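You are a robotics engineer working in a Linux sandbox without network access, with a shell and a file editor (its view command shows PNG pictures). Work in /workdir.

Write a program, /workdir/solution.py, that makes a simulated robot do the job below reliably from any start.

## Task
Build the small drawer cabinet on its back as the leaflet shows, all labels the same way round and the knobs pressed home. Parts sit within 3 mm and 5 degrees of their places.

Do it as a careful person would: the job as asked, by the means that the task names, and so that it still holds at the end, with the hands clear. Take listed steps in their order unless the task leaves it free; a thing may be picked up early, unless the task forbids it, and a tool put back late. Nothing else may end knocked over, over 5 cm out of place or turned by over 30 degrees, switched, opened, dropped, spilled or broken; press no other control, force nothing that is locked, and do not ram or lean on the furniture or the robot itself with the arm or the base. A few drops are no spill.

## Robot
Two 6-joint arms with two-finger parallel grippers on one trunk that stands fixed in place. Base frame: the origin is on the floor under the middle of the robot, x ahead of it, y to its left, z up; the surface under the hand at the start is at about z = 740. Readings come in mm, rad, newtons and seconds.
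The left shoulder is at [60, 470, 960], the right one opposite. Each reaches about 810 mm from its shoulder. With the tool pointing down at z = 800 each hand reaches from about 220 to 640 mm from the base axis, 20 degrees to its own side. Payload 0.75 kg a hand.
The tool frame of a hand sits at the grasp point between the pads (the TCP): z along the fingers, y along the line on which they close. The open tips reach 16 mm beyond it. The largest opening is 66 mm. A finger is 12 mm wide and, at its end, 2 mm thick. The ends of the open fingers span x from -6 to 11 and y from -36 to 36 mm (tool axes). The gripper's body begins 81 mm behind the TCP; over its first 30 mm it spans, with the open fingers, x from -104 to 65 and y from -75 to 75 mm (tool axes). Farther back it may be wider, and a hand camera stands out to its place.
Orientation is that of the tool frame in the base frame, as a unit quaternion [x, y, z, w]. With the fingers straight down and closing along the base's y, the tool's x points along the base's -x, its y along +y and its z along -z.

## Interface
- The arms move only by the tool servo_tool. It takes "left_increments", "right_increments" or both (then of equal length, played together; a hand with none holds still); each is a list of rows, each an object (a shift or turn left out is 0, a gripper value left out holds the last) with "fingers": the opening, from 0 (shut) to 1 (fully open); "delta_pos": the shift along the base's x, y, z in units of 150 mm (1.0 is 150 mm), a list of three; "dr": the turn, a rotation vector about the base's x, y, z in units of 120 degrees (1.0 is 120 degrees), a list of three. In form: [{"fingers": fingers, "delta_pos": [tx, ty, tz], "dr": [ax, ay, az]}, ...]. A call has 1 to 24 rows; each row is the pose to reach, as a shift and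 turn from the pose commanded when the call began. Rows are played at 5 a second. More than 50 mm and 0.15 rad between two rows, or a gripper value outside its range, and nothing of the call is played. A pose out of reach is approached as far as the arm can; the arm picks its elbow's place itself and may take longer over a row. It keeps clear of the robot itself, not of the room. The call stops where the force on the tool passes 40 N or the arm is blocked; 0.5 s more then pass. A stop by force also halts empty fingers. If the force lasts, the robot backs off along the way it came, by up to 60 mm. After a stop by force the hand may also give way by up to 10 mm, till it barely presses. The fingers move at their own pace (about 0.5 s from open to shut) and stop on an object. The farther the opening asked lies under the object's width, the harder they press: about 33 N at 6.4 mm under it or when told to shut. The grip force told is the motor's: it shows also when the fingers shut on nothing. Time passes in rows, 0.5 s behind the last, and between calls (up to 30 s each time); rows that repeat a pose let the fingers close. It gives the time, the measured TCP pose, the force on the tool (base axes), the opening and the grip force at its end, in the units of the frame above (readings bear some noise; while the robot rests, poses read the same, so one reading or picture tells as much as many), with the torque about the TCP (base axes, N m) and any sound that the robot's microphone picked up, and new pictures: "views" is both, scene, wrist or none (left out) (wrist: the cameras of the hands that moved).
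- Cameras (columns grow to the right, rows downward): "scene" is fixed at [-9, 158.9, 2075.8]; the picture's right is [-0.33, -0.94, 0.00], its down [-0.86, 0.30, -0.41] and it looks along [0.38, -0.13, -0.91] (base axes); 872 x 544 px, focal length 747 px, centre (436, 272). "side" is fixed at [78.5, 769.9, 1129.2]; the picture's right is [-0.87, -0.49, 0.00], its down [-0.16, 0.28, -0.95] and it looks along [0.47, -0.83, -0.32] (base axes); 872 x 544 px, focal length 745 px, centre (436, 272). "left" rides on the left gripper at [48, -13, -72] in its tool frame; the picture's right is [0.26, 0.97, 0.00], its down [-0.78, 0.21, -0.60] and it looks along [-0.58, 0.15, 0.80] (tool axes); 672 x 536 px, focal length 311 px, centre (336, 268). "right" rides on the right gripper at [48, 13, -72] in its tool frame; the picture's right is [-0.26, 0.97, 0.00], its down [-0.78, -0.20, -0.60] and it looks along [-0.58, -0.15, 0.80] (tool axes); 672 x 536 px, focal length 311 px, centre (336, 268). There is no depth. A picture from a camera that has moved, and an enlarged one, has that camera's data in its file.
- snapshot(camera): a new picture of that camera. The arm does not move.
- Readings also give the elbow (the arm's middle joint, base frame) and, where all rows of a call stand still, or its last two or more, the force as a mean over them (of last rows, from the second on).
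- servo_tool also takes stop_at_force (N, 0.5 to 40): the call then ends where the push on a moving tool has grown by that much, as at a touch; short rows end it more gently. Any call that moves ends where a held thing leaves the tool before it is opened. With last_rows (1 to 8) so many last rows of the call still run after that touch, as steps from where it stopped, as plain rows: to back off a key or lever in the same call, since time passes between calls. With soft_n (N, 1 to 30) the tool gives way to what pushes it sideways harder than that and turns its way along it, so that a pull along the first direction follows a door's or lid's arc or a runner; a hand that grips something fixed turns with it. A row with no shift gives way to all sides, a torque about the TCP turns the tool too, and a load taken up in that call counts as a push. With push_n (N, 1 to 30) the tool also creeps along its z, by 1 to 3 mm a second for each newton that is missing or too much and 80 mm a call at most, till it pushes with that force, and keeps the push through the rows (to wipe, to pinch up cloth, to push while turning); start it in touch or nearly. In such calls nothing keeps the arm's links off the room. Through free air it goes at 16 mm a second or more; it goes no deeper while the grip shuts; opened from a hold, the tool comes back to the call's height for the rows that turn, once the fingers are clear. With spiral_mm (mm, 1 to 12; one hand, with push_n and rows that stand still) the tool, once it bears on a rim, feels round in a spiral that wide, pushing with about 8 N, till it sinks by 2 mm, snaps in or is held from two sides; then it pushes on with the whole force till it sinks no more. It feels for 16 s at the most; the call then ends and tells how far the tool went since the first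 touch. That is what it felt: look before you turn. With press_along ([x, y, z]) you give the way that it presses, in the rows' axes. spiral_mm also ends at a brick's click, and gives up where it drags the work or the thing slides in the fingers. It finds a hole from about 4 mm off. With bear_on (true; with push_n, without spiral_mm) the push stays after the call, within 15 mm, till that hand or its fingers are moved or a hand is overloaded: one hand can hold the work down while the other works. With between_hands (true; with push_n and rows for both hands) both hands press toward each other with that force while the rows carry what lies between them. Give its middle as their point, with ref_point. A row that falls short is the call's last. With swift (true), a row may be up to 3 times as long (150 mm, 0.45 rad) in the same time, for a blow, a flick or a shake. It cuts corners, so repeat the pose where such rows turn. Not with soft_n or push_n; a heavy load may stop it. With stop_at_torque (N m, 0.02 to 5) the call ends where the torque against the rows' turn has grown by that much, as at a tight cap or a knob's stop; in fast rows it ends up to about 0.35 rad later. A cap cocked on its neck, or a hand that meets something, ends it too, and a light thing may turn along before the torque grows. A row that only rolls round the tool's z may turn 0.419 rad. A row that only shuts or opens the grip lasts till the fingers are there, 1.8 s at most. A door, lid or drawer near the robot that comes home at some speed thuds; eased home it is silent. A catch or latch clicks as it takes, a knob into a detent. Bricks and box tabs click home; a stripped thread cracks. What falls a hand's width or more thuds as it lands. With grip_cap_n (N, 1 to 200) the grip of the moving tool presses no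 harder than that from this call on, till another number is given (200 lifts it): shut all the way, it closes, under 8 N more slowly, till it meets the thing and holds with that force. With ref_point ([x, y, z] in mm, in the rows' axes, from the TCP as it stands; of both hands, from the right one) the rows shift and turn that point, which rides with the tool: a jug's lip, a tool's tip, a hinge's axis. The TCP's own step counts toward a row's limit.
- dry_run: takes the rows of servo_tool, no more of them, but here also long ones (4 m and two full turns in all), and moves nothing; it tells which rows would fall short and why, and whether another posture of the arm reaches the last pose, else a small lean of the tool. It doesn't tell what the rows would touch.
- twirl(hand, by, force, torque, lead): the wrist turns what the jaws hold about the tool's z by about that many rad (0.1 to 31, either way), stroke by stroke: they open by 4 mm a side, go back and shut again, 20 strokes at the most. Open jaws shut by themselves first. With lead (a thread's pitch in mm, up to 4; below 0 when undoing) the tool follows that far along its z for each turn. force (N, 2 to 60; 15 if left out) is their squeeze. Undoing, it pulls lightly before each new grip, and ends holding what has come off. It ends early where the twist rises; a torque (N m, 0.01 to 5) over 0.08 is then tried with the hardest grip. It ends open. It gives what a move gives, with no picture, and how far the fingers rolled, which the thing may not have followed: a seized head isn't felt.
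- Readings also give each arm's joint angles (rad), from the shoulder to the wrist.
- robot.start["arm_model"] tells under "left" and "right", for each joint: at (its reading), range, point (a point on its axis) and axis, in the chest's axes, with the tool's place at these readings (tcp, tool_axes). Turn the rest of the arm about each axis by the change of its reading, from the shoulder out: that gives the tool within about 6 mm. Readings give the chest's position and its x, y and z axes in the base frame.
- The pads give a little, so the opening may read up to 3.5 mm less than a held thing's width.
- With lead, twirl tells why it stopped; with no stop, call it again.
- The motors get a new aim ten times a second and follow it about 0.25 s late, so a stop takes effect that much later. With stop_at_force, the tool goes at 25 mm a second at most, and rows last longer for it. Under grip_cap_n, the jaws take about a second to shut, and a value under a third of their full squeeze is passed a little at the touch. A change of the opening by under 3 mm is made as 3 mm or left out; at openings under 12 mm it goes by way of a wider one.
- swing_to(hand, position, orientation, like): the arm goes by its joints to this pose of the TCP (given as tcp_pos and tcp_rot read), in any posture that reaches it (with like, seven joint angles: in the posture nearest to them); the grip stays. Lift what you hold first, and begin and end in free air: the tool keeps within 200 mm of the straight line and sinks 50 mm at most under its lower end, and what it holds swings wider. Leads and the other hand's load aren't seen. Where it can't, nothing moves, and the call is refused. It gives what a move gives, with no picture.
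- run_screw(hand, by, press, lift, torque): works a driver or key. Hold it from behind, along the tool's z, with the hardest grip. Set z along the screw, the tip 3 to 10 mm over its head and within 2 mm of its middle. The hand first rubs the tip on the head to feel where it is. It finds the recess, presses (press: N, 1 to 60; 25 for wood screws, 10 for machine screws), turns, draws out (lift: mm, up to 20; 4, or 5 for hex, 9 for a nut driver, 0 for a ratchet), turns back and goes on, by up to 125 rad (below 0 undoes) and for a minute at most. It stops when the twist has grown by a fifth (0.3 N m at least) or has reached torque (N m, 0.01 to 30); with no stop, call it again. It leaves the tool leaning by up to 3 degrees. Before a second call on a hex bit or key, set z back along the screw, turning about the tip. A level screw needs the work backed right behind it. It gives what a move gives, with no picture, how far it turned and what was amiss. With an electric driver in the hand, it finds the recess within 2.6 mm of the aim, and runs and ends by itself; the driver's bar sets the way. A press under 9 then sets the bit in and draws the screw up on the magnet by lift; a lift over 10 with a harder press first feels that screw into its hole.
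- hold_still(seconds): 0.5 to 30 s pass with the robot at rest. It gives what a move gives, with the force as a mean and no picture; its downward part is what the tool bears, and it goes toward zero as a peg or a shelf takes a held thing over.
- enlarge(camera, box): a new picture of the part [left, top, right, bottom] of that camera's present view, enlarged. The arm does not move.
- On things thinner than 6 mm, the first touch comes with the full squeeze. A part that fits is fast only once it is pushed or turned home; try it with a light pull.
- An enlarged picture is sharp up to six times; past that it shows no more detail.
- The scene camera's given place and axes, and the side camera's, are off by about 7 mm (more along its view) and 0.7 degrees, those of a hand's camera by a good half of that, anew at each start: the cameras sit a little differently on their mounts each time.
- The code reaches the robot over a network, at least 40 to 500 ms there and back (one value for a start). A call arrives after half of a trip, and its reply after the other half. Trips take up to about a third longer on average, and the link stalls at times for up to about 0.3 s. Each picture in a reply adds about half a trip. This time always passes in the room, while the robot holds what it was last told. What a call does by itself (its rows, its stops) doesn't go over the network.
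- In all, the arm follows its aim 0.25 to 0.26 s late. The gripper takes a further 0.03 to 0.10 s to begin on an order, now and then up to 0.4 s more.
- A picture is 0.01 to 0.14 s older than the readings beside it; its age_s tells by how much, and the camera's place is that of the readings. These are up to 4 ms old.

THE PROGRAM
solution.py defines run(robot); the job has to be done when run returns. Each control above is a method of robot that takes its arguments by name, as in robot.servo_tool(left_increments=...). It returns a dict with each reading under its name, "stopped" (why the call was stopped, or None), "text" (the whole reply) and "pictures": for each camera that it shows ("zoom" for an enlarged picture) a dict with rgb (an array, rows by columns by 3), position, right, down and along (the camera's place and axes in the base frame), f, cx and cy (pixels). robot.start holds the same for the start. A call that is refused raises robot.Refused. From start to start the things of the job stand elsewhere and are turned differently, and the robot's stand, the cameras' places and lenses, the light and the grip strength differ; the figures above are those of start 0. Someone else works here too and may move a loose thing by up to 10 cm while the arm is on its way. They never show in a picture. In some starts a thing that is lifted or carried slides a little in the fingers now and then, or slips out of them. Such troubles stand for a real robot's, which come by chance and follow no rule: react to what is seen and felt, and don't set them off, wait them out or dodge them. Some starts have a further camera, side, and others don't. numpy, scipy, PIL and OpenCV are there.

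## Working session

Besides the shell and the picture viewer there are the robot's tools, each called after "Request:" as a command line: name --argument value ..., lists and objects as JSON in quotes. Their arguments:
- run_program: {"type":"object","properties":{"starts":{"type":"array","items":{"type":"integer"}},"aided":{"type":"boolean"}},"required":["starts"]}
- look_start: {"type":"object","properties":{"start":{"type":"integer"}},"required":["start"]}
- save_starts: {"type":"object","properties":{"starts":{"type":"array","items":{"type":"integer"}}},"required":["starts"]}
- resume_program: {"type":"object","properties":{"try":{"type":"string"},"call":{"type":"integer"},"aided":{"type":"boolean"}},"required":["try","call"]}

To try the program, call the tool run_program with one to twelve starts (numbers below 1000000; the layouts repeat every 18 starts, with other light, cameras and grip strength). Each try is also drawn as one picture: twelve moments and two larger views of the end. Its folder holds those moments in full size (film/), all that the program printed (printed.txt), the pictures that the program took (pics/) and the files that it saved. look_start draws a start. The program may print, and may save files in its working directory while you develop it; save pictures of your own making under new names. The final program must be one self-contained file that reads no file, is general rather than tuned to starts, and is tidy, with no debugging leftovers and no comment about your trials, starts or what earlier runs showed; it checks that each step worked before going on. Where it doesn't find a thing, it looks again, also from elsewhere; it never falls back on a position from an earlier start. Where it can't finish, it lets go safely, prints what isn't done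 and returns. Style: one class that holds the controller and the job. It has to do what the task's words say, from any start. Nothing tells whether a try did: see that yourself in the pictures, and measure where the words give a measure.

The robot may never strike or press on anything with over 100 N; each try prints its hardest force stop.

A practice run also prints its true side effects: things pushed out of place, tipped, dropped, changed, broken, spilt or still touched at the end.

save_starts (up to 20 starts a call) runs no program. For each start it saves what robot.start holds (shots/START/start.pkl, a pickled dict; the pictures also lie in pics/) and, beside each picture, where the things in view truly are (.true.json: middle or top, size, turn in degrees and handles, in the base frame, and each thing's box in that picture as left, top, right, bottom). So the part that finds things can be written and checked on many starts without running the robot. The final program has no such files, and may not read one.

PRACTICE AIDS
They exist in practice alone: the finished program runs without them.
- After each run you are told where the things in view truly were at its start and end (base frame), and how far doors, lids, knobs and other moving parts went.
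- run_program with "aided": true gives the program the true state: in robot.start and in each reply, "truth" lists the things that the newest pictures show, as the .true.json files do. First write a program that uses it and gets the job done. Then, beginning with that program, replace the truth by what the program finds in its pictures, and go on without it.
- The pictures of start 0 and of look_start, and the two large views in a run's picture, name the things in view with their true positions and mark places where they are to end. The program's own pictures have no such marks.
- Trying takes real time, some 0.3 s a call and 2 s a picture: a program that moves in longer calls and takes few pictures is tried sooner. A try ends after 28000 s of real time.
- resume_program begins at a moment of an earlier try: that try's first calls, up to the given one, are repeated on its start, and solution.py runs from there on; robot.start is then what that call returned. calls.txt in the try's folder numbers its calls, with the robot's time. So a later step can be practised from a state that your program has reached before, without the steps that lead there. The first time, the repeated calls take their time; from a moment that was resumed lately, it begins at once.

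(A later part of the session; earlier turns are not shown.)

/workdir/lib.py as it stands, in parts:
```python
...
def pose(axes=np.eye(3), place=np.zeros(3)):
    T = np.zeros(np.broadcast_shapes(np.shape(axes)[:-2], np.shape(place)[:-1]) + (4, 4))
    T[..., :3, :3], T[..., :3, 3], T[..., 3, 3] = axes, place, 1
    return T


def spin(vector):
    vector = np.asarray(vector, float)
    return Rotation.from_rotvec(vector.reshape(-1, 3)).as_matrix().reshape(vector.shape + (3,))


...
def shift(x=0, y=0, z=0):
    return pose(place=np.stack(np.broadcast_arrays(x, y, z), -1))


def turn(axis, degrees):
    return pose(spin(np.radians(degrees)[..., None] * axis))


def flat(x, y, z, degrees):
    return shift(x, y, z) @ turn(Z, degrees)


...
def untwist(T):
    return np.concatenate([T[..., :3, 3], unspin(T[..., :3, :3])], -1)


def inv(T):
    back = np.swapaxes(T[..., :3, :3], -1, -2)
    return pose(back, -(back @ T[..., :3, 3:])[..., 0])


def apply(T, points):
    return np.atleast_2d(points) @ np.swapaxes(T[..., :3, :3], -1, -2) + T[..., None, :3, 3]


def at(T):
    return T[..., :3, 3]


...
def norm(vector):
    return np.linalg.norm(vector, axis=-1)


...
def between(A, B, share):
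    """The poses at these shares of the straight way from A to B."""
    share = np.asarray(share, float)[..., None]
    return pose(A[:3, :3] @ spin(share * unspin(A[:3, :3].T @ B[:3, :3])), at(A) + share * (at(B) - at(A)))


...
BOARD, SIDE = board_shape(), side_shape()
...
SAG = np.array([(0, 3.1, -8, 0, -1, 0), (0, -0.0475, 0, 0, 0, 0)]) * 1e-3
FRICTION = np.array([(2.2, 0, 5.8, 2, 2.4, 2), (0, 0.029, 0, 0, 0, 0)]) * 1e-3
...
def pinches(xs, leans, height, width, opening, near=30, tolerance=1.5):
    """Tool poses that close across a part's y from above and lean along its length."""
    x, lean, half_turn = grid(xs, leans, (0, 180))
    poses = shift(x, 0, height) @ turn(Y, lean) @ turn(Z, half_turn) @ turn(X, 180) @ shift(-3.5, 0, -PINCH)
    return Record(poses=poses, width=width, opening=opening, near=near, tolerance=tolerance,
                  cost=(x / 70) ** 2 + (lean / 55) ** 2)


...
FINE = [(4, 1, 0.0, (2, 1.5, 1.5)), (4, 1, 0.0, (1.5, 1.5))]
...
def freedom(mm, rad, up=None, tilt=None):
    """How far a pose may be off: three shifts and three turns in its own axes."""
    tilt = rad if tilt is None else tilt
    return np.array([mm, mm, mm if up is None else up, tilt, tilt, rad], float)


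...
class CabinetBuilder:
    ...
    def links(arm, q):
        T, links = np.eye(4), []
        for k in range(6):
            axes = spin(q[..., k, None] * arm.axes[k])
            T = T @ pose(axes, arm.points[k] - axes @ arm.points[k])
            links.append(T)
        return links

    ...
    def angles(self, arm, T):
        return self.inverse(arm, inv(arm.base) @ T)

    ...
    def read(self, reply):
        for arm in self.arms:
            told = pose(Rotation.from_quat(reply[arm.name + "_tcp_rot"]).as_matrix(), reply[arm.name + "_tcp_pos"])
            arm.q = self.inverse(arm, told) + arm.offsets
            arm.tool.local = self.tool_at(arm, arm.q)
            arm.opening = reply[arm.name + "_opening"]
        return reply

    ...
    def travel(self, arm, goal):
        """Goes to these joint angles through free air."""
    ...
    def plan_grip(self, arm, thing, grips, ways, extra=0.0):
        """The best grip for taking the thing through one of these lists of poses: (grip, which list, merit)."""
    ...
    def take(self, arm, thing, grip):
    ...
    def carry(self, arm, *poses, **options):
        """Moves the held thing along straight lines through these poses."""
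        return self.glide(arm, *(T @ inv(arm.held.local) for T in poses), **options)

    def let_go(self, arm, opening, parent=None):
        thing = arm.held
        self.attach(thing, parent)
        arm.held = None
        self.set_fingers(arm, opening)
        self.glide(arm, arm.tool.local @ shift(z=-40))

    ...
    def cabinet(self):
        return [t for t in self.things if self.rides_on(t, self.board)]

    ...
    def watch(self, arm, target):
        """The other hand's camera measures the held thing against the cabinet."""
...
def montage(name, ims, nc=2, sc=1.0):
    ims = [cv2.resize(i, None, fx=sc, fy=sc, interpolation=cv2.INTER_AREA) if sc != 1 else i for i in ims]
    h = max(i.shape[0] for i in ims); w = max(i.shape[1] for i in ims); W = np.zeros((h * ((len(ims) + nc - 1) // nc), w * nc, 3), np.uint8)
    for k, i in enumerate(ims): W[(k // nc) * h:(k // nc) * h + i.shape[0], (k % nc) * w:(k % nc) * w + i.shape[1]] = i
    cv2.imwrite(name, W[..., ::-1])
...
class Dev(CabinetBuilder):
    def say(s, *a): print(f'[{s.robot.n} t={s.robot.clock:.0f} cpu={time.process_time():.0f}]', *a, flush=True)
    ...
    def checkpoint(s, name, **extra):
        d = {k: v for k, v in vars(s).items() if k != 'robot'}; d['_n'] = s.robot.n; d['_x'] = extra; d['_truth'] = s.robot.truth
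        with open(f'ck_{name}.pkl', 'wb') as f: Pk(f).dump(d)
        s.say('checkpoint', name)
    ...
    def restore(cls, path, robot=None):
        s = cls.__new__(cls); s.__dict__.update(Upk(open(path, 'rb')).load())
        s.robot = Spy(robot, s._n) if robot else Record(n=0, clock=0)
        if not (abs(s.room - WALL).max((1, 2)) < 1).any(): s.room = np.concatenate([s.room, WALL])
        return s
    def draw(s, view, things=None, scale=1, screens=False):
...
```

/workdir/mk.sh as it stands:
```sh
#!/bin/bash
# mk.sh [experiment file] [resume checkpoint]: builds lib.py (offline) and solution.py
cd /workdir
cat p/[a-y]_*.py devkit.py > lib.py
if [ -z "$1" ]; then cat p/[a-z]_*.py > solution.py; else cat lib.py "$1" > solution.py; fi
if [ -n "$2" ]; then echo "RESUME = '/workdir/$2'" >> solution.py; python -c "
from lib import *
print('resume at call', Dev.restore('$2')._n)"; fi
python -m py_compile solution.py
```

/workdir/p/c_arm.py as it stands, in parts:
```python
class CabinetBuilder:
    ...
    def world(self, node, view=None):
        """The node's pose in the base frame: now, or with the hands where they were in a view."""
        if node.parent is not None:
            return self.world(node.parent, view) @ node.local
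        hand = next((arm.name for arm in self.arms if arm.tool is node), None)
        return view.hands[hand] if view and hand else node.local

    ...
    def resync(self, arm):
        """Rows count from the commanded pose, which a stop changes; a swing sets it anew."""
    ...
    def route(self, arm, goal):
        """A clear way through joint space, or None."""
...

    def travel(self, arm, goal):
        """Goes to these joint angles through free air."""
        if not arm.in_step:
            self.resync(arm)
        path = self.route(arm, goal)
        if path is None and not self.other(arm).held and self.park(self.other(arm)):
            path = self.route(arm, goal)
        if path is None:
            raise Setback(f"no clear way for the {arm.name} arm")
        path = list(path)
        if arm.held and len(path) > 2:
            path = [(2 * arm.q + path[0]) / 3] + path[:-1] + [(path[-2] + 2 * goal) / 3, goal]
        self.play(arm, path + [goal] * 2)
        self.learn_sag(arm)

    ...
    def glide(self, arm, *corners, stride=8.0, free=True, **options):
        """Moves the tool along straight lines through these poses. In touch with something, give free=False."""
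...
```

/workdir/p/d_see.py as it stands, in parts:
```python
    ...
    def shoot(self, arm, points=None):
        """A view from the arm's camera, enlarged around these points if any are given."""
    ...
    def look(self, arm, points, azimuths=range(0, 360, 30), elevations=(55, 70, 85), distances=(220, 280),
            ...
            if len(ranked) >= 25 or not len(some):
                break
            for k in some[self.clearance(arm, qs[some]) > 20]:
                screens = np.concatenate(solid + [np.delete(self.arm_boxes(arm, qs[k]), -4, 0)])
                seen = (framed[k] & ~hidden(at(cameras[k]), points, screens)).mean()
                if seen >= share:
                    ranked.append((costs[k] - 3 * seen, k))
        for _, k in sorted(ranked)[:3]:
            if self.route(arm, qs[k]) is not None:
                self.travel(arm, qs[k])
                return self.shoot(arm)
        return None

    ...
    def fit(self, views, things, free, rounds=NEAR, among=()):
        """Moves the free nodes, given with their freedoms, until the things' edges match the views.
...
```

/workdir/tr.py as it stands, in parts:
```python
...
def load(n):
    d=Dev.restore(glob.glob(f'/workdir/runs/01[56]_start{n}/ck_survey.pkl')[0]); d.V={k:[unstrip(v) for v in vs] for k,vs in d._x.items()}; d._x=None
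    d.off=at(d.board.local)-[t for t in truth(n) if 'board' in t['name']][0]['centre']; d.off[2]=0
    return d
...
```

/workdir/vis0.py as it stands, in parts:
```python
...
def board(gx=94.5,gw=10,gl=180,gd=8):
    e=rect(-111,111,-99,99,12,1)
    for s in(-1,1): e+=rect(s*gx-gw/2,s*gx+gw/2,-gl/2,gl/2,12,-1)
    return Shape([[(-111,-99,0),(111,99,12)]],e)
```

Request:
resume_program --try "runs/021_start3" --call 124

```text
start 3: the program ran to its end; ended at 417 s after 73 calls; force stops 0; side effects: chest panel is still touched; picture: runs/025_start3/film.png
truly, at the start (base frame, mm): grooved back board middle [396.0, 12.0, 746.0], turned -86.0 degrees; housed side panel middle [429.0, 348.0, 796.0], turned 3.0 degrees; housed side panel middle [437.0, 205.0, 796.0], turned 3.0 degrees; slotted panel middle [435.0, 241.0, 792.0], turned 3.0 degrees; short upright middle [431.0, 312.0, 792.0], turned 3.0 degrees; plain panel middle [427.0, 384.0, 792.0], turned 3.0 degrees; plain panel middle [433.0, 276.0, 792.0], turned 3.0 degrees; plain panel middle [439.0, 169.0, 792.0], turned 3.0 degrees; red drawer box middle [496.0, -295.0, 796.0], turned 0.0 degrees; yellow drawer box middle [356.0, -193.0, 796.0], turned -100.0 degrees; green drawer box middle [374.0, -295.0, 796.0], turned 0.0 degrees; blue drawer box middle [513.0, -227.0, 796.0], turned 179.0 degrees; wide drawer box middle [439.0, -411.0, 796.0], turned 137.0 degrees; wooden knob middle [282.0, -195.0, 758.0], turned 90.0 degrees; wooden knob middle [282.0, -245.0, 758.0], turned 90.0 degrees; wooden knob middle [282.0, -295.0, 758.0], turned 90.0 degrees
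truly, at the end (base frame, mm): grooved back board middle [347.0, 6.0, 746.0], turned -101.0 degrees; housed side panel middle [365.0, 100.0, 792.0], turned 169.0 degrees; housed side panel middle [330.0, -88.0, 792.0], turned -11.0 degrees; slotted panel middle [435.0, 241.0, 792.0], turned 3.0 degrees; short upright middle [431.0, 313.0, 792.0], turned 3.0 degrees; plain panel middle [427.0, 384.0, 792.0], turned 3.0 degrees; plain panel middle [321.0, 9.0, 894.0], turned 79.0 degrees; plain panel middle [268.0, 20.0, 796.0], turned -101.0 degrees; red drawer box middle [496.0, -295.0, 796.0], turned 0.0 degrees; yellow drawer box middle [356.0, -193.0, 796.0], turned -100.0 degrees; green drawer box middle [374.0, -295.0, 796.0], turned 0.0 degrees; blue drawer box middle [513.0, -227.0, 796.0], turned 179.0 degrees; wide drawer box middle [439.0, -411.0, 796.0], turned 137.0 degrees; wooden knob middle [282.0, -195.0, 758.0], turned 90.0 degrees; wooden knob middle [282.0, -245.0, 758.0], turned 90.0 degrees; wooden knob middle [282.0, -295.0, 758.0], turned 90.0 degrees
[124 t=277 cpu=0] [ 3.5 -0.  86. ] [ 0.  0. -1.] 2.3 0
[140 t=307 cpu=1] in hand [ 0.11  0.31 -0.45 -0.12  0.03  0.13] 0.9344 0.9253731343283582 [1.   1.   2.5  1.71]
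[150 t=323 cpu=1] A off 0.6 start [-1.78  0.05  2.09] after [-1.15  1.43 -7.29] travel [ 2.97 -2.07]
[154 t=332 cpu=1] B off -0.2 start [-0.02 -0.24  0.52] after [ 1.63  0.17 -5.77] travel [ 2.39 -1.05]
[155 t=334 cpu=1] deep [  0.75   0.5  -30.8    0.75  -0.28 -30.66]
[164 t=350 cpu=1] A off -0.4 start [-1.26 -0.55  2.02] after [-0.56 -0.19 -5.12] travel [ 0.28 -0.95]
[168 t=359 cpu=1] B off 0.9 start [0.03 1.48 1.83] after [ 2.73  2.18 -3.97] travel [ 4.53 -0.81]
[169 t=361 cpu=1] deep [  1.97   0.12 -28.26   1.97   0.7  -28.6 ]
[177 t=376 cpu=1] A off 0.0 start [-1.59 -0.4   2.1 ] after [-1.64  1.65 -2.54] travel [ 2.01 -2.08]
[181 t=385 cpu=1] B off 0.0 start [-0.1   0.01  2.76] after [ 1.65  0.53 -2.51] travel [ 2.52 -1.21]
[182 t=387 cpu=2] deep [  0.8    0.29 -28.04   0.8    0.06 -28.8 ]
[184 t=390 cpu=2] z30 [ 1.18  0.44 32.12 -0.13 -0.21  0.09]
[185 t=392 cpu=2] z-1 [ 1.04  0.47  0.67  0.01 -0.26 -0.02]
[187 t=396 cpu=2] [ 3.5 -0.  86. ] [ 0.  0. -1.] 2.0961772799411618 1
Traceback (most recent call last):
  File "solution.py", line 1088, in run
    try: experiment(d)
         ~~~~~~~~~~^^^
  File "solution.py", line 1113, in experiment
    before=t.local; V=d.watch(L,d.board.local@home@shift(z=89))
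                      ~~~~~~~^^^^^^^^^^^^^^^^^^^^^^^^^^^^^^^^^^
  File "solution.py", line 1009, in watch
    views, close_ups = self.views_of(self.other(arm), points, 2, elevations=(20, 30, 40, 50),
                       ~~~~~~~~~~~~~^^^^^^^^^^^^^^^^^^^^^^^^^^^^^^^^^^^^^^^^^^^^^^^^^^^^^^^^^
  File "solution.py", line 995, in views_of
    view = self.look(arm, points, azimuths=range(0, 360, 20), cost=cost, **options)
  File "solution.py", line 622, in look
    self.travel(arm, qs[k])
    ~~~~~~~~~~~^^^^^^^^^^^^
  File "solution.py", line 505, in travel
    raise Setback(f"no clear way for the {arm.name} arm")
<run_path>.Setback: no clear way for the right arm
[197 t=417 cpu=2] FAILED
[197 t=417 cpu=2] checkpoint fail
```

```bash
cd /workdir && cat > t/fr3.py <<'E'
import sys; sys.path.insert(0,'/workdir')
from lib import *
d=Dev.restore('runs/021_start3/ck_sides.pkl')
for e in pickle.load(open(sys.argv[1]+'/log.pkl','rb')):
    m=e.get('m')
    if m and m['arm']=='left':
        a=d.left; q=m['aim']+a.offsets
        wrist = apply(d.links(a, q)[2], a.points[4])[0] - a.shoulder; load=np.array([1,norm(wrist[:2])])
        lag=m['sent']-m['read']
        print(e['n'],round(load[1]),'lag',np.round(lag*1e3,1),'res',np.round((lag-load@SAG-load@FRICTION*m['slack'])*1e3,1),'slack',np.round(m['slack'],1),'moved',np.round((m['read']-m['q0'])*1e3)[:3])
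E
python t/fr3.py runs/025_start3
```

```text
126 486 lag [-3.6 -3.4 -1.3  3.6 -2.8 -2.1] res [-1.4  2.5  0.9  1.6  0.6 -3.2] slack [-1.   1.   1.   1.  -1.   0.6] moved [-228.   18.  -74.]
128 487 lag [-1.  -5.4  0.9 -2.2 -5.   0.9] res [ 0.1  0.5  3.1 -0.2 -1.6  0.8] slack [-0.5  1.   1.  -1.  -1.   0.1] moved [-1. 38. 28.]
129 488 lag [ 1.8 -2.1 -1.7 -2.3 -5.7  1.6] res [ 0.6  3.8  0.5 -0.3 -2.3 -0.4] slack [ 0.5  1.   1.  -1.  -1.   1. ] moved [ 0. 41. 34.]
130 488 lag [ 2.1 -2.  -2.5 -2.3 -4.9  1.9] res [ 0.9  3.9 -0.3 -0.3 -1.5 -0.1] slack [ 0.5  1.   1.  -1.  -1.   1. ] moved [-0. -0.  1.]
131 487 lag [ -3.4 -36.3 -16.1   3.3  -1.9   1.6] res [-3.6 -2.2 -2.3  3.8 -3.3 -0.4] slack [ 0.1 -1.  -1.  -0.2  1.   1. ] moved [  4. -79. -69.]
132 504 lag [  0.5   0.3 -14.5  -4.6   6.6  -1. ] res [  1.1   6.6 -12.3  -2.6  10.   -3. ] slack [-0.3  1.   1.  -1.  -1.   1. ] moved [ 484.    8. -203.]
133 508 lag [ -0.7  -2.8 -24.2   3.3   6.1   1.4] res [ -2.9   3.5 -10.4   5.3   5.8  -0.6] slack [ 1.   1.  -1.  -1.   0.6  1. ] moved [11. 29. -6.]
141 509 lag [ -4.6  -3.9 -18.8   2.4   3.1  -7.3] res [-2.4  2.4 -5.   0.4  6.5 -5.3] slack [-1.  1. -1.  1. -1. -1.] moved [-3.  8. -3.]
142 509 lag [ -1.4 -21.5  -9.4  -2.5   5.6   2.2] res [ 0.8  1.3 -7.2 -0.5  6.5  4.2] slack [-1.  -0.1  1.  -1.   0.  -1. ] moved [-4.  0.  5.]
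143 509 lag [  3.2 -31.9 -14.1  -1.6   5.3  -0.8] res [ 1.   3.9 -8.8  0.4  5.3 -2.8] slack [ 1.  -1.   0.5 -1.   0.4  1. ] moved [ 2. -4.  1.]
144 509 lag [  2.1  -8.3 -17.5  -1.1   3.   -3.5] res [-0.1 -2.  -3.7  0.6  5.6 -1.5] slack [ 1.   1.  -1.  -0.8 -0.6 -1. ] moved [ 2.  7. -6.]
145 509 lag [  0.9 -36.8  -3.2  -1.2  -3.2  -0. ] res [-0.  -1.  -1.   0.1 -0.3  2. ] slack [ 0.4 -1.   1.  -0.6 -0.8 -1. ] moved [-0. -4. -0.]
146 509 lag [  0.7 -28.1 -10.2  -3.4   1.9   6.1] res [ 0.   7.8 -8.  -1.4  5.3  4.1] slack [ 0.3 -1.   1.  -1.  -1.   1. ] moved [-0. -9. 10.]
147 509 lag [  0.9   1.2 -24.9  -4.5   7.3   2.5] res [  0.2   7.5 -11.1  -2.5   5.9   0.5] slack [ 0.3  1.  -1.  -1.   1.   1. ] moved [-0.  5. -0.]
148 509 lag [ 0.8 -5.4 -9.3  2.4  3.6 -1. ] res [-0.   0.9 -7.1  0.4  7.   0.5] slack [ 0.4  1.   1.   1.  -1.  -0.8] moved [ 0. 13.  8.]
149 509 lag [  1.2  -5.2 -15.4  -3.    8.    6. ] res [  0.3   1.1 -13.2  -1.   11.4   4. ] slack [ 0.4  1.   1.  -1.  -1.   1. ] moved [-0. -0.  6.]
150 509 lag [  1.1  -5.2 -16.6   4.8   6.4  -2.2] res [  0.3   1.2 -14.4   2.8   5.   -0.2] slack [ 0.4  1.   1.   1.   1.  -1. ] moved [ 0. -0.  1.]
151 510 lag [  1.1  -7.6 -17.7   2.6  -4.6   4.1] res [-1.1 -1.3 -4.9  2.1 -1.2  2.1] slack [ 1.   1.  -0.8  0.2 -1.   1. ] moved [  2.   6. -11.]
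152 505 lag [ -3.5 -30.8 -11.5   2.2   4.    0.1] res [-1.3  4.7 -9.3  0.2  7.4  2.1] slack [-1. -1.  1.  1. -1. -1.] moved [ -7. -22.  48.]
153 505 lag [ -2.8 -29.2 -13.7  -2.6   3.9   0.3] res [ -0.6   6.3 -11.5  -0.6   7.3   2.3] slack [-1. -1.  1. -1. -1. -1.] moved [-1. -2.  2.]
154 505 lag [ -0.4 -28.4 -14.7   3.9   6.2  12. ] res [  1.8   7.1 -12.5   1.9   4.8  10. ] slack [-1. -1.  1.  1.  1.  1.] moved [-2. -1.  1.]
155 499 lag [-3.4 -3.2 -8.   1.1  1.7 -5.9] res [-1.2  2.9 -5.8 -0.6  5.1 -4.4] slack [-1.   1.   1.   0.8 -1.  -0.8] moved [-5.  3. 74.]
156 508 lag [  3.   -6.4 -21.2  -2.5   6.8   2.9] res [ 0.8 -0.2 -7.4 -0.5  5.4  0.9] slack [ 1.  1. -1. -1.  1.  1.] moved [  11.    2. -139.]
157 509 lag [ 2.7 -6.4 -5.4 -1.2  2.8 -2.9] res [ 0.5 -0.1 -3.2  0.8  6.2 -0.9] slack [ 1.  1.  1. -1. -1. -1.] moved [ 2.  9. -0.]
158 509 lag [  3.1 -34.7  -7.9   0.8   2.    3.6] res [ 0.9  1.1 -5.7 -1.2  2.9  5.6] slack [ 1. -1.  1.  1.  0. -1.] moved [-0. -5.  6.]
159 509 lag [  3.4 -29.4 -14.4  -2.8   7.5   0.7] res [  1.2   6.5 -11.3  -2.8  10.9  -1.3] slack [ 1.  -1.   0.8  0.  -1.   1. ] moved [ 0. -6.  5.]
160 509 lag [  3.7  -4.6 -22.5  -1.9   4.3  -1.9] res [ 1.5  1.8 -8.7  0.1  2.9  0.1] slack [ 1.  1. -1. -1.  1. -1.] moved [ 0.  8. -6.]
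161 509 lag [  2.6 -34.8 -17.    3.2  -1.5   0.6] res [ 0.4  1.1 -5.1  1.2  1.9  2.6] slack [ 1.  -1.  -0.7  1.  -1.  -1. ] moved [ 1. -1. -3.]
162 509 lag [ -1.4  -1.6 -15.1   4.2   7.8  -5.4] res [ -1.2   4.7 -12.9   2.3  11.2  -3.9] slack [-0.1  1.   1.   1.  -1.  -0.8] moved [ 1.  0. 25.]
163 509 lag [ -1.   -4.4 -13.3  -4.2   4.3   6.9] res [ -0.9   1.9 -11.1  -2.2   7.7   4.9] slack [-0.1  1.   1.  -1.  -1.   1. ] moved [-0.  3. -2.]
164 509 lag [  1.2  -5.1 -13.    5.8   9.3 -11. ] res [  1.4   1.3 -10.8   3.8   7.9  -9. ] slack [-0.1  1.   1.   1.   1.  -1. ] moved [-2.  1. -0.]
165 510 lag [  3.7  -4.7 -20.6   3.   -1.2   5.7] res [ 1.8  1.6 -8.   2.4  2.2  3.7] slack [ 0.9  1.  -0.8  0.3 -1.   1. ] moved [ 0.  4. -5.]
166 505 lag [ -5.2 -40.    4.1   8.2  -7.6   1. ] res [-3.  -4.5  6.3  6.2 -4.2  3. ] slack [-1. -1.  1.  1. -1. -1.] moved [ -2. -10.  29.]
167 505 lag [ -0.8 -36.6  -1.7  -0.4  -4.6   1.2] res [ 1.4 -1.1  0.5  1.6 -1.2  3.2] slack [-1. -1.  1. -1. -1. -1.] moved [-4. -3.  6.]
168 505 lag [ -0.4 -32.2  -9.    1.9   7.7   4.1] res [ 1.8  3.4 -6.8 -0.1  6.3  2.1] slack [-1. -1.  1.  1.  1.  1.] moved [-0. -4.  7.]
169 499 lag [-4.4 -5.4 -1.6  4.5 -2.7 -0.3] res [-2.2  0.8  0.6  2.8  0.7  1.2] slack [-1.   1.   1.   0.8 -1.  -0.8] moved [-4.  2. 73.]
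170 508 lag [  1.8  -6.9 -16.4  -1.7   0.9   4.7] res [-0.4 -0.6 -2.6  0.3 -0.5  2.7] slack [ 1.  1. -1. -1.  1.  1.] moved [  11.    1. -138.]
171 509 lag [ 2.7 -3.2 -8.1 -0.9  5.1  2. ] res [ 0.5  3.1 -5.9  1.1  8.5  0. ] slack [ 1.  1.  1. -1. -1.  1.] moved [1. 5. 8.]
172 509 lag [ 1.7 -7.7 -7.8  0.3 10.4 -2.4] res [ 0.1 -1.4 -5.6  0.9  9.  -1.2] slack [ 0.7  1.   1.  -0.3  1.  -0.6] moved [0. 5. 0.]
173 509 lag [ -0.4 -37.8  -9.5   1.4   7.7  -3.4] res [-0.9 -2.  -7.3  1.7  6.3 -1.4] slack [ 0.2 -1.   1.  -0.2  1.  -1. ] moved [ 1. -2.  2.]
174 509 lag [ -3.7 -38.8 -13.    4.1  -1.5  -3.7] res [-1.6 -3.  -2.3  2.8  1.1 -1.7] slack [-1.  -1.  -0.5  0.6 -0.6 -1. ] moved [-0. -0. -6.]
175 509 lag [-1.7 -5.2 -4.   5.6 -2.5 -5.8] res [ 0.5  1.1 -1.8  3.7  0.9 -4.3] slack [-1.   1.   1.   1.  -1.  -0.8] moved [-3. -0. 18.]
176 509 lag [-1.6 -5.3 -5.4 -2.3 -3.7  7.3] res [ 0.6  1.1 -3.2 -0.3 -0.3  5.3] slack [-1.  1.  1. -1. -1.  1.] moved [-0.  0.  1.]
177 509 lag [-1.5 -7.5 -5.3  3.6  2.5 -0.7] res [ 0.7 -1.1 -3.1  1.6  1.1  1.3] slack [-1.  1.  1.  1.  1. -1.] moved [-0.  2. -0.]
178 510 lag [  1.9  -7.7 -16.1   0.3  -4.7   2.5] res [ 2.1 -1.4 -3.4 -0.2 -1.3  0.5] slack [-0.1  1.  -0.8  0.2 -1.   1. ] moved [-0.  4. -1.]
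179 505 lag [ -5.7 -39.3   3.7   7.5 -10.3  -0.4] res [-3.5 -3.8  5.9  5.5 -6.9  1.6] slack [-1. -1.  1.  1. -1. -1.] moved [ -1. -13.  34.]
180 505 lag [ -3.7 -30.7 -10.8  -0.7   4.3  -3.1] res [-1.5  4.7 -8.6  1.3  7.7 -1.1] slack [-1. -1.  1. -1. -1. -1.] moved [-2. -9. 14.]
181 505 lag [  0.3 -31.   -9.3   1.4   4.5  11. ] res [ 2.5  4.5 -7.1 -0.6  3.1  9. ] slack [-1. -1.  1.  1.  1.  1.] moved [-4.  0. -2.]
182 499 lag [-1.4 -7.5 -2.1 -0.8 -3.1 -0.8] res [ 0.8 -1.4  0.1 -2.5  0.3  0.7] slack [-1.   1.   1.   0.8 -1.  -0.8] moved [-7.  5. 72.]
184 499 lag [-1.7 -8.   0.8 -0.8 -5.6 -0.7] res [ 0.5 -1.9  3.  -2.  -2.2  0.1] slack [-1.   1.   1.   0.6 -1.  -0.4] moved [-0. 33. 38.]
185 499 lag [-2.4 -6.  -4.4 -0.1 -0.5  1.1] res [-0.2  0.2 -2.2 -0.5  2.9  1.1] slack [-1.   1.   1.   0.2 -1.  -0. ] moved [ 0. 41. 39.]
186 499 lag [-2.4 -6.1 -4.5 -0.1 -0.2  1.1] res [-0.2  0.  -2.3 -0.5  3.2  1.1] slack [-1.   1.   1.   0.2 -1.  -0. ] moved [0. 0. 0.]
187 498 lag [ -3.5 -29.8 -24.9   4.4   8.2  -5.2] res [ -1.3   5.2 -11.1   2.4   6.8  -3.2] slack [-1. -1. -1.  1.  1. -1.] moved [  1. -62. -38.]
189 424 lag [-3.1  1.6 -7.   0.2  0.1  0.9] res [-0.9  6.3 -4.8 -1.7  3.5  1.6] slack [-1.   1.   1.   0.9 -1.  -0.3] moved [-669. -246.  365.]
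191 424 lag [ 3.2  0.4 -8.  -2.4  1.6  3.1] res [ 1.2  5.2 -5.8 -0.4  5.   1.1] slack [ 0.9  1.   1.  -1.  -1.   1. ] moved [-1. 43. 34.]
192 425 lag [ 1.6 -1.3 -2.1  0.8 -2.7 -5.2] res [-0.6  3.5  0.1  2.8  0.7 -7.2] slack [ 1.  1.  1. -1. -1.  1.] moved [ 3. 56. 23.]
193 425 lag [ 1.7 -1.5 -3.1  0.9 -1.5 -1.1] res [-0.5  3.3 -0.9  2.9  1.9 -3.1] slack [ 1.  1.  1. -1. -1.  1.] moved [-0.  0.  1.]
194 425 lag [  2.5 -28.2 -20.1  -0.7   1.    4. ] res [ 0.3  1.3 -6.3  1.3 -0.4  2. ] slack [ 1. -1. -1. -1.  1.  1.] moved [  1. -96. -67.]
195 521 lag [-2.3 -7.2  2.8  0.1 -7.6 -2.4] res [-2.6 -0.6  5.  -1.9 -4.2 -0.4] slack [ 0.2  1.   1.   1.  -1.  -1. ] moved [ 568.  281. -662.]
196 517 lag [ -5.  -40.5   3.5   3.   -6.2  -1.3] res [-2.8 -4.1  5.7  1.  -2.8  0.7] slack [-1. -1.  1.  1. -1. -1.] moved [-8. -8. 62.]
```

```bash
cd /workdir && cat > x/e8.py <<'E'
def experiment(d):
    L=d.left; out=[]
    for x,y,z in ((265,15,935),(330,200,935)):
        T=flat(x,y,z,-100)@turn(Y,180)
        d.travel(L,d.angles(L,T)); print(L.q)
        rad=(at(T)-L.shoulder)*(1,1,0); rad/=norm(rad)
        def step(v,n=2):
            r=d.robot.servo_tool(left_increments=[dict(delta_pos=(v/150).tolist())]*n); d.read(r); return r
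        for name,u in (('in',-rad),('out',rad),('down',-Z)):
            step(u*6); p0=at(L.tool.local); q0=L.q; rows=[]
            for k in range(1,17):
                r=step(u*0.4); e=at(L.tool.local)-p0-u*0.4*k
                rows.append([e@rad,e[2],*((L.q-q0)[[1,2,4]]*1e3)])
            print(name); print(np.array(rows).T.round(1))
        L.in_step=False
E
./mk.sh x/e8.py runs/021_start3/ck_sides.pkl
```

```text
resume at call 124
```

Request:
resume_program --try "runs/021_start3" --call 124

```text
start 3: the program ran to its end; ended at 387 s after 105 calls; force stops 0; side effects: none; picture: runs/026_start3/film.png
truly, at the start (base frame, mm): grooved back board middle [396.0, 12.0, 746.0], turned -86.0 degrees; housed side panel middle [429.0, 348.0, 796.0], turned 3.0 degrees; housed side panel middle [437.0, 205.0, 796.0], turned 3.0 degrees; slotted panel middle [435.0, 241.0, 792.0], turned 3.0 degrees; short upright middle [431.0, 312.0, 792.0], turned 3.0 degrees; plain panel middle [427.0, 384.0, 792.0], turned 3.0 degrees; plain panel middle [433.0, 276.0, 792.0], turned 3.0 degrees; plain panel middle [439.0, 169.0, 792.0], turned 3.0 degrees; red drawer box middle [496.0, -295.0, 796.0], turned 0.0 degrees; yellow drawer box middle [356.0, -193.0, 796.0], turned -100.0 degrees; green drawer box middle [374.0, -295.0, 796.0], turned 0.0 degrees; blue drawer box middle [513.0, -227.0, 796.0], turned 179.0 degrees; wide drawer box middle [439.0, -411.0, 796.0], turned 137.0 degrees; wooden knob middle [282.0, -195.0, 758.0], turned 90.0 degrees; wooden knob middle [282.0, -245.0, 758.0], turned 90.0 degrees; wooden knob middle [282.0, -295.0, 758.0], turned 90.0 degrees
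truly, at the end (base frame, mm): grooved back board middle [347.0, 6.0, 746.0], turned -101.0 degrees; housed side panel middle [365.0, 100.0, 792.0], turned 169.0 degrees; housed side panel middle [330.0, -88.0, 792.0], turned -11.0 degrees; slotted panel middle [435.0, 241.0, 792.0], turned 3.0 degrees; short upright middle [431.0, 312.0, 792.0], turned 3.0 degrees; plain panel middle [427.0, 384.0, 792.0], turned 3.0 degrees; plain panel middle [433.0, 277.0, 792.0], turned 3.0 degrees; plain panel middle [439.0, 169.0, 792.0], turned 3.0 degrees; red drawer box middle [496.0, -295.0, 796.0], turned 0.0 degrees; yellow drawer box middle [356.0, -193.0, 796.0], turned -100.0 degrees; green drawer box middle [374.0, -295.0, 796.0], turned 0.0 degrees; blue drawer box middle [513.0, -227.0, 796.0], turned 179.0 degrees; wide drawer box middle [439.0, -411.0, 796.0], turned 137.0 degrees; wooden knob middle [282.0, -195.0, 758.0], turned 90.0 degrees; wooden knob middle [282.0, -245.0, 758.0], turned 90.0 degrees; wooden knob middle [282.0, -295.0, 758.0], turned 90.0 degrees
.6   2.1   1.8   1.5   1.3   1.7   1.9   2.1   2.8   2.7   2.4]
 [  1.1   2.5   3.9   5.9   6.    6.1   5.2   5.4   4.9   4.9   5.5   5.4   5.8   5.8   5.1   5.2]
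 [  0.5  -0.9   0.3   1.    0.    0.6   6.5   5.    7.1   8.    9.1  13.1  13.4  17.3  20.5  20.7]
 [ -4.6  -7.2 -13.8 -22.  -20.6 -22.  -28.7 -26.7 -28.6 -30.  -33.9 -40.2 -42.3 -48.8 -51.8 -52.6]
 [  2.2   1.7   5.4  10.2   7.9   8.7  12.1   9.   10.7  11.2  12.1  17.   16.2  18.9  20.6  21.1]]
down
[[ -0.1  -0.2  -0.3  -0.1  -0.2  -0.1  -0.   -0.1   0.1  -0.1   0.    0.1   0.2   0.4  -0.3  -0.4]
 [ -0.    0.3   0.3   0.4   0.2   0.3   0.3   0.5   0.6   0.6   0.7   0.7   0.7   0.9   0.1   0.2]
 [ -0.1   1.    1.    1.8   1.5   1.1   1.7   3.    2.6   2.1   2.8   4.9   5.7   4.9   4.7   4.5]
 [  1.4  -0.    1.4   1.    3.6   5.3   5.6   4.1   5.8   8.    7.8   5.6   5.6   7.6  12.   13.4]
 [ -1.4   0.9  -0.5  -0.9  -3.8  -6.4  -7.3  -5.2  -8.4 -10.1 -10.6  -8.6  -9.4 -12.5 -14.8 -16. ]]
[ 0.79  0.16  1.79 -0.01  1.19 -0.95]
in
[[ -0.2  -0.1   0.1   0.3   0.2   0.4   0.7   0.9  -0.4  -0.1  -1.3  -1.6  -1.3  -1.6  -1.9  -1.6]
 [  0.4   1.9   1.9   2.2   2.2   2.2   2.5   2.5   2.2   2.7   2.1   2.4   2.4   2.5   2.7   2.7]
 [ -2.4  -7.6  -8.2  -9.  -10.5 -11.2 -12.  -12.6 -14.7 -17.  -19.9 -22.4 -22.6 -24.9 -27.1 -27.5]
 [  1.9   3.5   4.4   4.4   6.5   7.3   7.4   8.2  12.2  13.5  19.6  21.9  22.2  24.6  27.1  27.7]
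 [  0.5   0.   -0.2   0.6   0.   -0.2   0.6   0.3   2.5   1.5   0.3   0.5   0.5   0.3  -0.   -0.2]]
out
[[  0.3   0.2   0.4   0.8   0.6   0.8   1.1   0.9   0.7   0.5   0.2   0.7   1.2   1.3   1.4   1.2]
 [  0.7   0.9   1.5   1.7   1.6   0.8   0.9   1.    1.1   1.2   1.3   1.5   1.4   1.5   0.5   0.6]
 [  0.1  -0.5   0.7   1.6   2.4   6.3   8.3   7.6   8.1   8.4   8.7  11.1  14.   15.6  19.5  19.8]
 [ -2.6  -2.5  -6.3  -8.3  -9.  -11.3 -14.4 -13.9 -14.9 -15.7 -16.5 -20.4 -24.  -26.5 -28.2 -29. ]
 [  0.5  -0.9   1.6   0.7   0.6   1.    2.1   0.2   0.8   1.2   1.7   3.3   3.9   4.9   4.6   5.1]]
down
[[  0.4   0.3   0.5   0.6   0.8   0.8   0.6   0.6   0.6   0.5   0.6   0.7   0.6   0.8   0.7   0.4]
 [  0.2   0.4   0.1   0.    0.2  -0.1   0.1   0.3   0.2   0.4   0.6   1.3   0.9   0.5   0.7  -0.2]
 [  0.2   1.3   2.8   3.9   3.3   2.9   2.7   2.8   4.6   4.6   4.    4.    4.7   6.4   6.3   9.4]
 [  0.4  -0.4   0.1   0.4   2.    5.    6.    6.6   6.    6.6   8.2   7.1   9.    9.6  10.5  10.7]
 [ -2.8  -0.9  -2.9  -4.3  -7.4 -12.1 -12.9 -13.4 -12.7 -13.4 -16.2 -15.1 -17.8 -20.1 -20.7 -20.2]]
```

```bash
cd /workdir && python - <<'E'
s=open('p/c_arm.py').read()
s=s.replace('''    def travel(self, arm, goal):
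        """Goes to these joint angles through free air."""
        if not arm.in_step:
            self.resync(arm)
        path = self.route(arm, goal)
''','''    def travel(self, arm, goal, path=None):
        """Goes to these joint angles through free air."""
        if not arm.in_step:
            self.resync(arm)
        path = self.route(arm, goal) if path is None else path
''')
open('p/c_arm.py','w').write(s)
s=open('p/d_see.py').read()
s=s.replace('''            if self.route(arm, qs[k]) is not None:
                self.travel(arm, qs[k])
''','''            path = self.route(arm, qs[k])
            if path is not None:
                self.travel(arm, qs[k], path)
''')
open('p/d_see.py','w').write(s)
E
cat > x/e6.py <<'E'
def rel(d,t,home): return untwist(inv(d.board.local@home)@d.world(t))*[1,1,1,57.3,57.3,57.3]
def swayed(d,arm,poses,pivot,sways):
    wrist=apply(inv(arm.held.local),(0,0,-200))[0]
    axis=(pivot-wrist)/norm(pivot-wrist)
    lever=np.cross(axis,-pivot*(1,1,0)-wrist)[1]
    about=pose(place=wrist)
    return poses@about@pose(spin(np.outer(sways,axis)/lever))@inv(about)
def leans(d,obs):
    v=d.shoot(obs); sides=[t for t in d.cabinet() if t.shape is SIDE]; homes=[t.local for t in sides]
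    d.fit([v],d.cabinet(),[(v,freedom(2,.006))])
    for t in sides: d.fit([v],[t],[(t,np.array([.3,.3,.1,.04,.002,.003]))])
    d.fit([v],d.cabinet(),[(v,freedom(1,.003))]+[(t,np.array([.3,.3,.1,.02,.002,.003])) for t in sides],FINE)
    out=[-apply(inv(h)@t.local,[(0,0,96)])[0,1] for t,h in zip(sides,homes)]; im=d.draw(v,d.cabinet())
    for t,h in zip(sides,homes): t.local=h
    return np.array(out),im
def experiment(d):
    L,R=d.left,d.right; ims=[]; rng=np.random.default_rng(1)
    for p,y in ((0,-81),(3,-27),(6,81),(2,27)):
        t=d.panels[p]
        def place(s,x,za,zb):
            return shift(s*x,0,88+(za+zb)/2)@turn(Y,s*np.degrees((zb-za)/187))
        homes=[flat(0,y,12,a) for a in (0,180)]
        xs=[x for x in range(-40,41,10) if p!=2 or abs(x)>15]
        grip,w,merit=d.plan_grip(L,t,pinches(xs,range(-35,36,5),88-14,6,22),d.board.local@np.array(homes)[:,None]@np.array([shift(z=95),shift(z=45),shift()]))
        home=homes[w]; s=1
        d.take(L,t,grip)
        d.glide(L,shift(z=60)@L.tool.local)
        d.travel(L,d.angles(L,d.board.local@home@place(s,-1.5,20,26)@inv(t.local)))
        d.carry(L,d.board.local@home@place(s,-1.5,8,16))
        before=t.local; V=d.watch(L,d.board.local@home@shift(z=89))
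        d.say('in hand',untwist(inv(before)@t.local)*[1,1,1,57,57,57],round(t.match,2),'leans',leans(d,R)[0])
        H=d.board.local@home; A=s*93.5*X
        ends=lambda: apply(inv(H)@d.world(t),[A,-A])-[A,-A]-88*Z
        for trial in range(4):
            off=H@flat(0,rng.normal()*.6*(trial<3),0,rng.normal()*.3*(trial<3)); out=[]
            k=np.arange(1,21)
            d.carry(L,off@place(s,-1.5,9,17),stride=3); d.carry(L,off@place(s,-1.5,2,10),stride=2); out.append(ends()[0])
            d.carry(L,*swayed(d,L,between(off@place(s,-1.5,2,10),off@place(s,-1.5,-3,5),k/20),-A,1.8*np.sin(k*np.pi/4)),off@place(s,-1.5,-5,3),free=False); out.append(ends()[0])
            d.carry(L,off@place(s,1.5,-6,2),stride=1,free=False); out.append(ends()[1])
            d.carry(L,*swayed(d,L,between(off@place(s,1.5,-6,2),off@place(s,1.5,-8,-3),k/20),A,1.8*np.sin(k*np.pi/4)),off@place(s,1.5,-9,-5),free=False); out.append(ends()[1])
            d.carry(L,off@place(s,0,-10,-10),stride=1,free=False)
            if ends()[:,2].max()<-5: d.carry(L,off@place(s,0,-30,-30),stride=3,free=False)
            le,im=leans(d,R)
            d.say('off',apply(inv(H)@off,[A,-A])[:,1].round(1),*np.round(out,1),'deep',ends().ravel().round(1),'leans',le.round(1))
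            if trial==3 or le.sum()>1.5: ims.append(im)
            if trial<3: d.carry(L,H@place(s,0,6,6),H@place(s,-1.5,12,20),stride=5,free=False)
        montage('e2.png',ims,4,0.7)
        if le.sum()>2: break
        d.carry(L,H@shift(z=-1),stride=4,free=False); d.say('z-1',rel(d,t,home))
        d.let_go(L,24,d.board); t.local=home
    d.checkpoint('panels')
E
./mk.sh x/e6.py runs/021_start3/ck_sides.pkl
```

```text
resume at call 124
```

Request:
resume_program --try "runs/021_start3" --call 124

```text
start 3: the program ran to its end; ended at 513 s after 107 calls; force stops 0; side effects: chest panel is still touched; picture: runs/027_start3/film.png
truly, at the start (base frame, mm): grooved back board middle [396.0, 12.0, 746.0], turned -86.0 degrees; housed side panel middle [429.0, 348.0, 796.0], turned 3.0 degrees; housed side panel middle [437.0, 205.0, 796.0], turned 3.0 degrees; slotted panel middle [435.0, 241.0, 792.0], turned 3.0 degrees; short upright middle [431.0, 312.0, 792.0], turned 3.0 degrees; plain panel middle [427.0, 384.0, 792.0], turned 3.0 degrees; plain panel middle [433.0, 276.0, 792.0], turned 3.0 degrees; plain panel middle [439.0, 169.0, 792.0], turned 3.0 degrees; red drawer box middle [496.0, -295.0, 796.0], turned 0.0 degrees; yellow drawer box middle [356.0, -193.0, 796.0], turned -100.0 degrees; green drawer box middle [374.0, -295.0, 796.0], turned 0.0 degrees; blue drawer box middle [513.0, -227.0, 796.0], turned 179.0 degrees; wide drawer box middle [439.0, -411.0, 796.0], turned 137.0 degrees; wooden knob middle [282.0, -195.0, 758.0], turned 90.0 degrees; wooden knob middle [282.0, -245.0, 758.0], turned 90.0 degrees; wooden knob middle [282.0, -295.0, 758.0], turned 90.0 degrees
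truly, at the end (base frame, mm): grooved back board middle [346.0, 2.0, 746.0], turned -99.0 degrees; housed side panel middle [362.0, 99.0, 792.0], turned 171.0 degrees; housed side panel middle [329.0, -94.0, 792.0], turned -9.0 degrees; slotted panel middle [435.0, 241.0, 792.0], turned 3.0 degrees; short upright middle [431.0, 313.0, 792.0], turned 3.0 degrees; plain panel middle [427.0, 384.0, 792.0], turned 3.0 degrees; plain panel middle [321.0, 6.0, 855.0], turned 81.0 degrees; plain panel middle [282.0, 8.0, 828.0], turned -95.0 degrees; red drawer box middle [496.0, -295.0, 796.0], turned 0.0 degrees; yellow drawer box middle [356.0, -193.0, 796.0], turned -100.0 degrees; green drawer box middle [374.0, -295.0, 796.0], turned 0.0 degrees; blue drawer box middle [513.0, -227.0, 796.0], turned 179.0 degrees; wide drawer box middle [439.0, -411.0, 796.0], turned 137.0 degrees; wooden knob middle [282.0, -195.0, 758.0], turned 90.0 degrees; wooden knob middle [282.0, -245.0, 758.0], turned 90.0 degrees; wooden knob middle [282.0, -295.0, 758.0], turned 90.0 degrees
[141 t=307 cpu=1] in hand [ 0.4   0.13 -0.33 -0.05 -0.05 -0.01] 0.93 leans [0.09 0.19]
[149 t=326 cpu=1] off [ 0.6 -0.2] [-1.2  1.7  2.7] [-1.3  1.8 -8.5] [ 1.1 -0.1  1.8] [ 2.9 -0.1 -5.8] deep [  1.5   0.3 -29.2   1.5   0.4 -29.6] leans [1.3 0.4]
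[158 t=348 cpu=2] off [-0.4  0.8] [-1.3 -0.2  1.7] [-0.5 -1.3 -5.6] [ 0.1 -0.4  0.9] [ 1.9  1.2 -5.1] deep [  1.2  -0.4 -29.2   1.2   0.7 -29.6] leans [1.3 0.6]
[166 t=368 cpu=2] off [0.8 0.3] [0.2 1.2 3.4] [-2.4  3.1 -4.5] [-0.2  0.9  2.9] [ 3.4  0.9 -1.6] deep [ 1.9  0.8 -4.5  1.9  1.  -5.6] leans [0.1 0.2]
[174 t=386 cpu=2] off [-0.  0.] [-1.7 -0.2  1.5] [-2.1  0.9 -4.6] [ 0.3 -0.4  3.3] [ 2.5  0.3 -1.1] deep [ 2.1 -0.5 -4.7  2.1  0.8 -6.2] leans [0.4 0.2]
[175 t=391 cpu=2] z-1 [ 8.19 11.49 33.03  1.91 -2.67 -0.92]
[196 t=429 cpu=3] in hand [ 3.74  0.49 -0.84 -0.09 -0.46 -0.  ] 0.86 leans [6.44 0.58]
[204 t=448 cpu=3] off [0.4 0.1] [-1.1  2.1 -0.9] [-1.6  0.6 -5.7] [ 0.5 -2.2  2.6] [ 2.5 -2.  -4.8] deep [  0.2  -1.  -29.5   0.2  -3.9 -28.8] leans [5.9 1. ]
[213 t=470 cpu=3] off [ 0.3 -0.3] [-1.4 -1.   3.1] [-1.7  1.9 -6.7] [0.9 1.2 3. ] [ 2.5 -0.3 -4.1] deep [  0.8   0.8 -29.1   0.8  -1.  -29.6] leans [5.9 0.5]
[222 t=492 cpu=4] off [-0.5 -0.4] [-0.8 -1.2  3.7] [-0.6  1.8 -6.2] [0.8 1.6 1.6] [ 1.4  1.4 -5.8] deep [ -0.5  -0.4 -29.5  -0.5  -0.1 -30.2] leans [5.9 1. ]
[231 t=513 cpu=4] off [ 0. -0.] [-2.   0.3  2.7] [ 0.7  0.5 -5. ] [ 1.2 -0.1  2.2] [ 2.1 -0.9 -4.7] deep [  0.   -1.2 -29.8   0.   -2.  -29.5] leans [6.2 1.5]
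[231 t=513 cpu=4] checkpoint panels
```

```bash
cd /workdir && python - <<'E'
s=open('x/e6.py').read()
s=s[:s.index("def experiment")]+'''def experiment(d):
    L,R=d.left,d.right; ims=[]; rng=np.random.default_rng(1)
    for p,y in ((0,-81),(3,-27),(6,81),(2,27)):
        t=d.panels[p]; s=1
        def place(x,za):
            return shift(s*x,0,88+za+5.5)@turn(Y,s*np.degrees(11/187))
        homes=[flat(0,y,12,a) for a in (0,180)]
        xs=[x for x in range(-40,41,10) if p!=2 or abs(x)>15]
        grip,w,merit=d.plan_grip(L,t,pinches(xs,range(-35,36,5),88-14,6,22),d.board.local@np.array(homes)[:,None]@np.array([shift(z=95),shift(z=45),shift()]))
        home=homes[w]
        d.take(L,t,grip)
        d.glide(L,shift(z=60)@L.tool.local)
        d.travel(L,d.angles(L,d.board.local@home@place(-1.8,22)@inv(t.local)))
        d.carry(L,d.board.local@home@place(-1.8,12),stride=3)
        before=t.local; V=d.watch(L,d.board.local@home@shift(z=89))
        d.say('in hand',untwist(inv(before)@t.local)*[1,1,1,57,57,57],round(t.match,2),'leans',leans(d,R)[0])
        H=d.board.local@home; A=s*93.5*X
        ends=lambda: apply(inv(H)@d.world(t),[A,-A])-[A,-A]-88*Z
        for trial in range(7):
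            off=H@flat(0,rng.normal()*.6*(trial<3),0,rng.normal()*.3*(trial<3)); out=[]
            k=np.arange(1,21); ok=True
            for i,x,z0 in ((0,-1.8,0),(1,2.0,-11)):
                if i==0: d.carry(L,off@place(x,z0+12),stride=2)
                else: d.carry(L,off@place(x,z0+6),stride=1,free=False)
                d.carry(L,off@place(x,z0+(6 if i==0 else 4)),stride=1.5); d.carry(L,off@place(x,z0+2),stride=1.5); out.append(ends()[i])
                d.carry(L,*swayed(d,L,between(off@place(x,z0+2),off@place(x,z0-3),k/20),A*(2*i-1),1.8*np.sin(k*np.pi/4)),off@place(x,z0-5),free=False); out.append(ends()[i])
                if ends()[i,2]>-2.5: ok=False; break
            if ok: d.carry(L,off@shift(z=88-18),off@shift(z=58),stride=2,free=False)
            le,im=leans(d,R)
            d.say(ok,'off',apply(inv(H)@off,[A,-A])[:,1].round(1),*np.round(out,1),'deep',ends().ravel().round(1),'leans',le.round(1))
            if trial==3 or le.sum()>2 or not ok: ims.append(im)
            if trial>=3 and ok and le.sum()<2.2: break
            d.carry(L,H@shift(z=88+10),H@place(-1.8,18),stride=5,free=False)
        else: break
        montage('e2.png',ims,4,0.7)
        d.carry(L,H@shift(z=-1),stride=4,free=False); d.say('z-1',rel(d,t,home))
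        d.let_go(L,24,d.board); t.local=home
    d.checkpoint('panels')
'''
open('x/e6.py','w').write(s)
E
./mk.sh x/e6.py runs/021_start3/ck_sides.pkl
```

```text
resume at call 124
```

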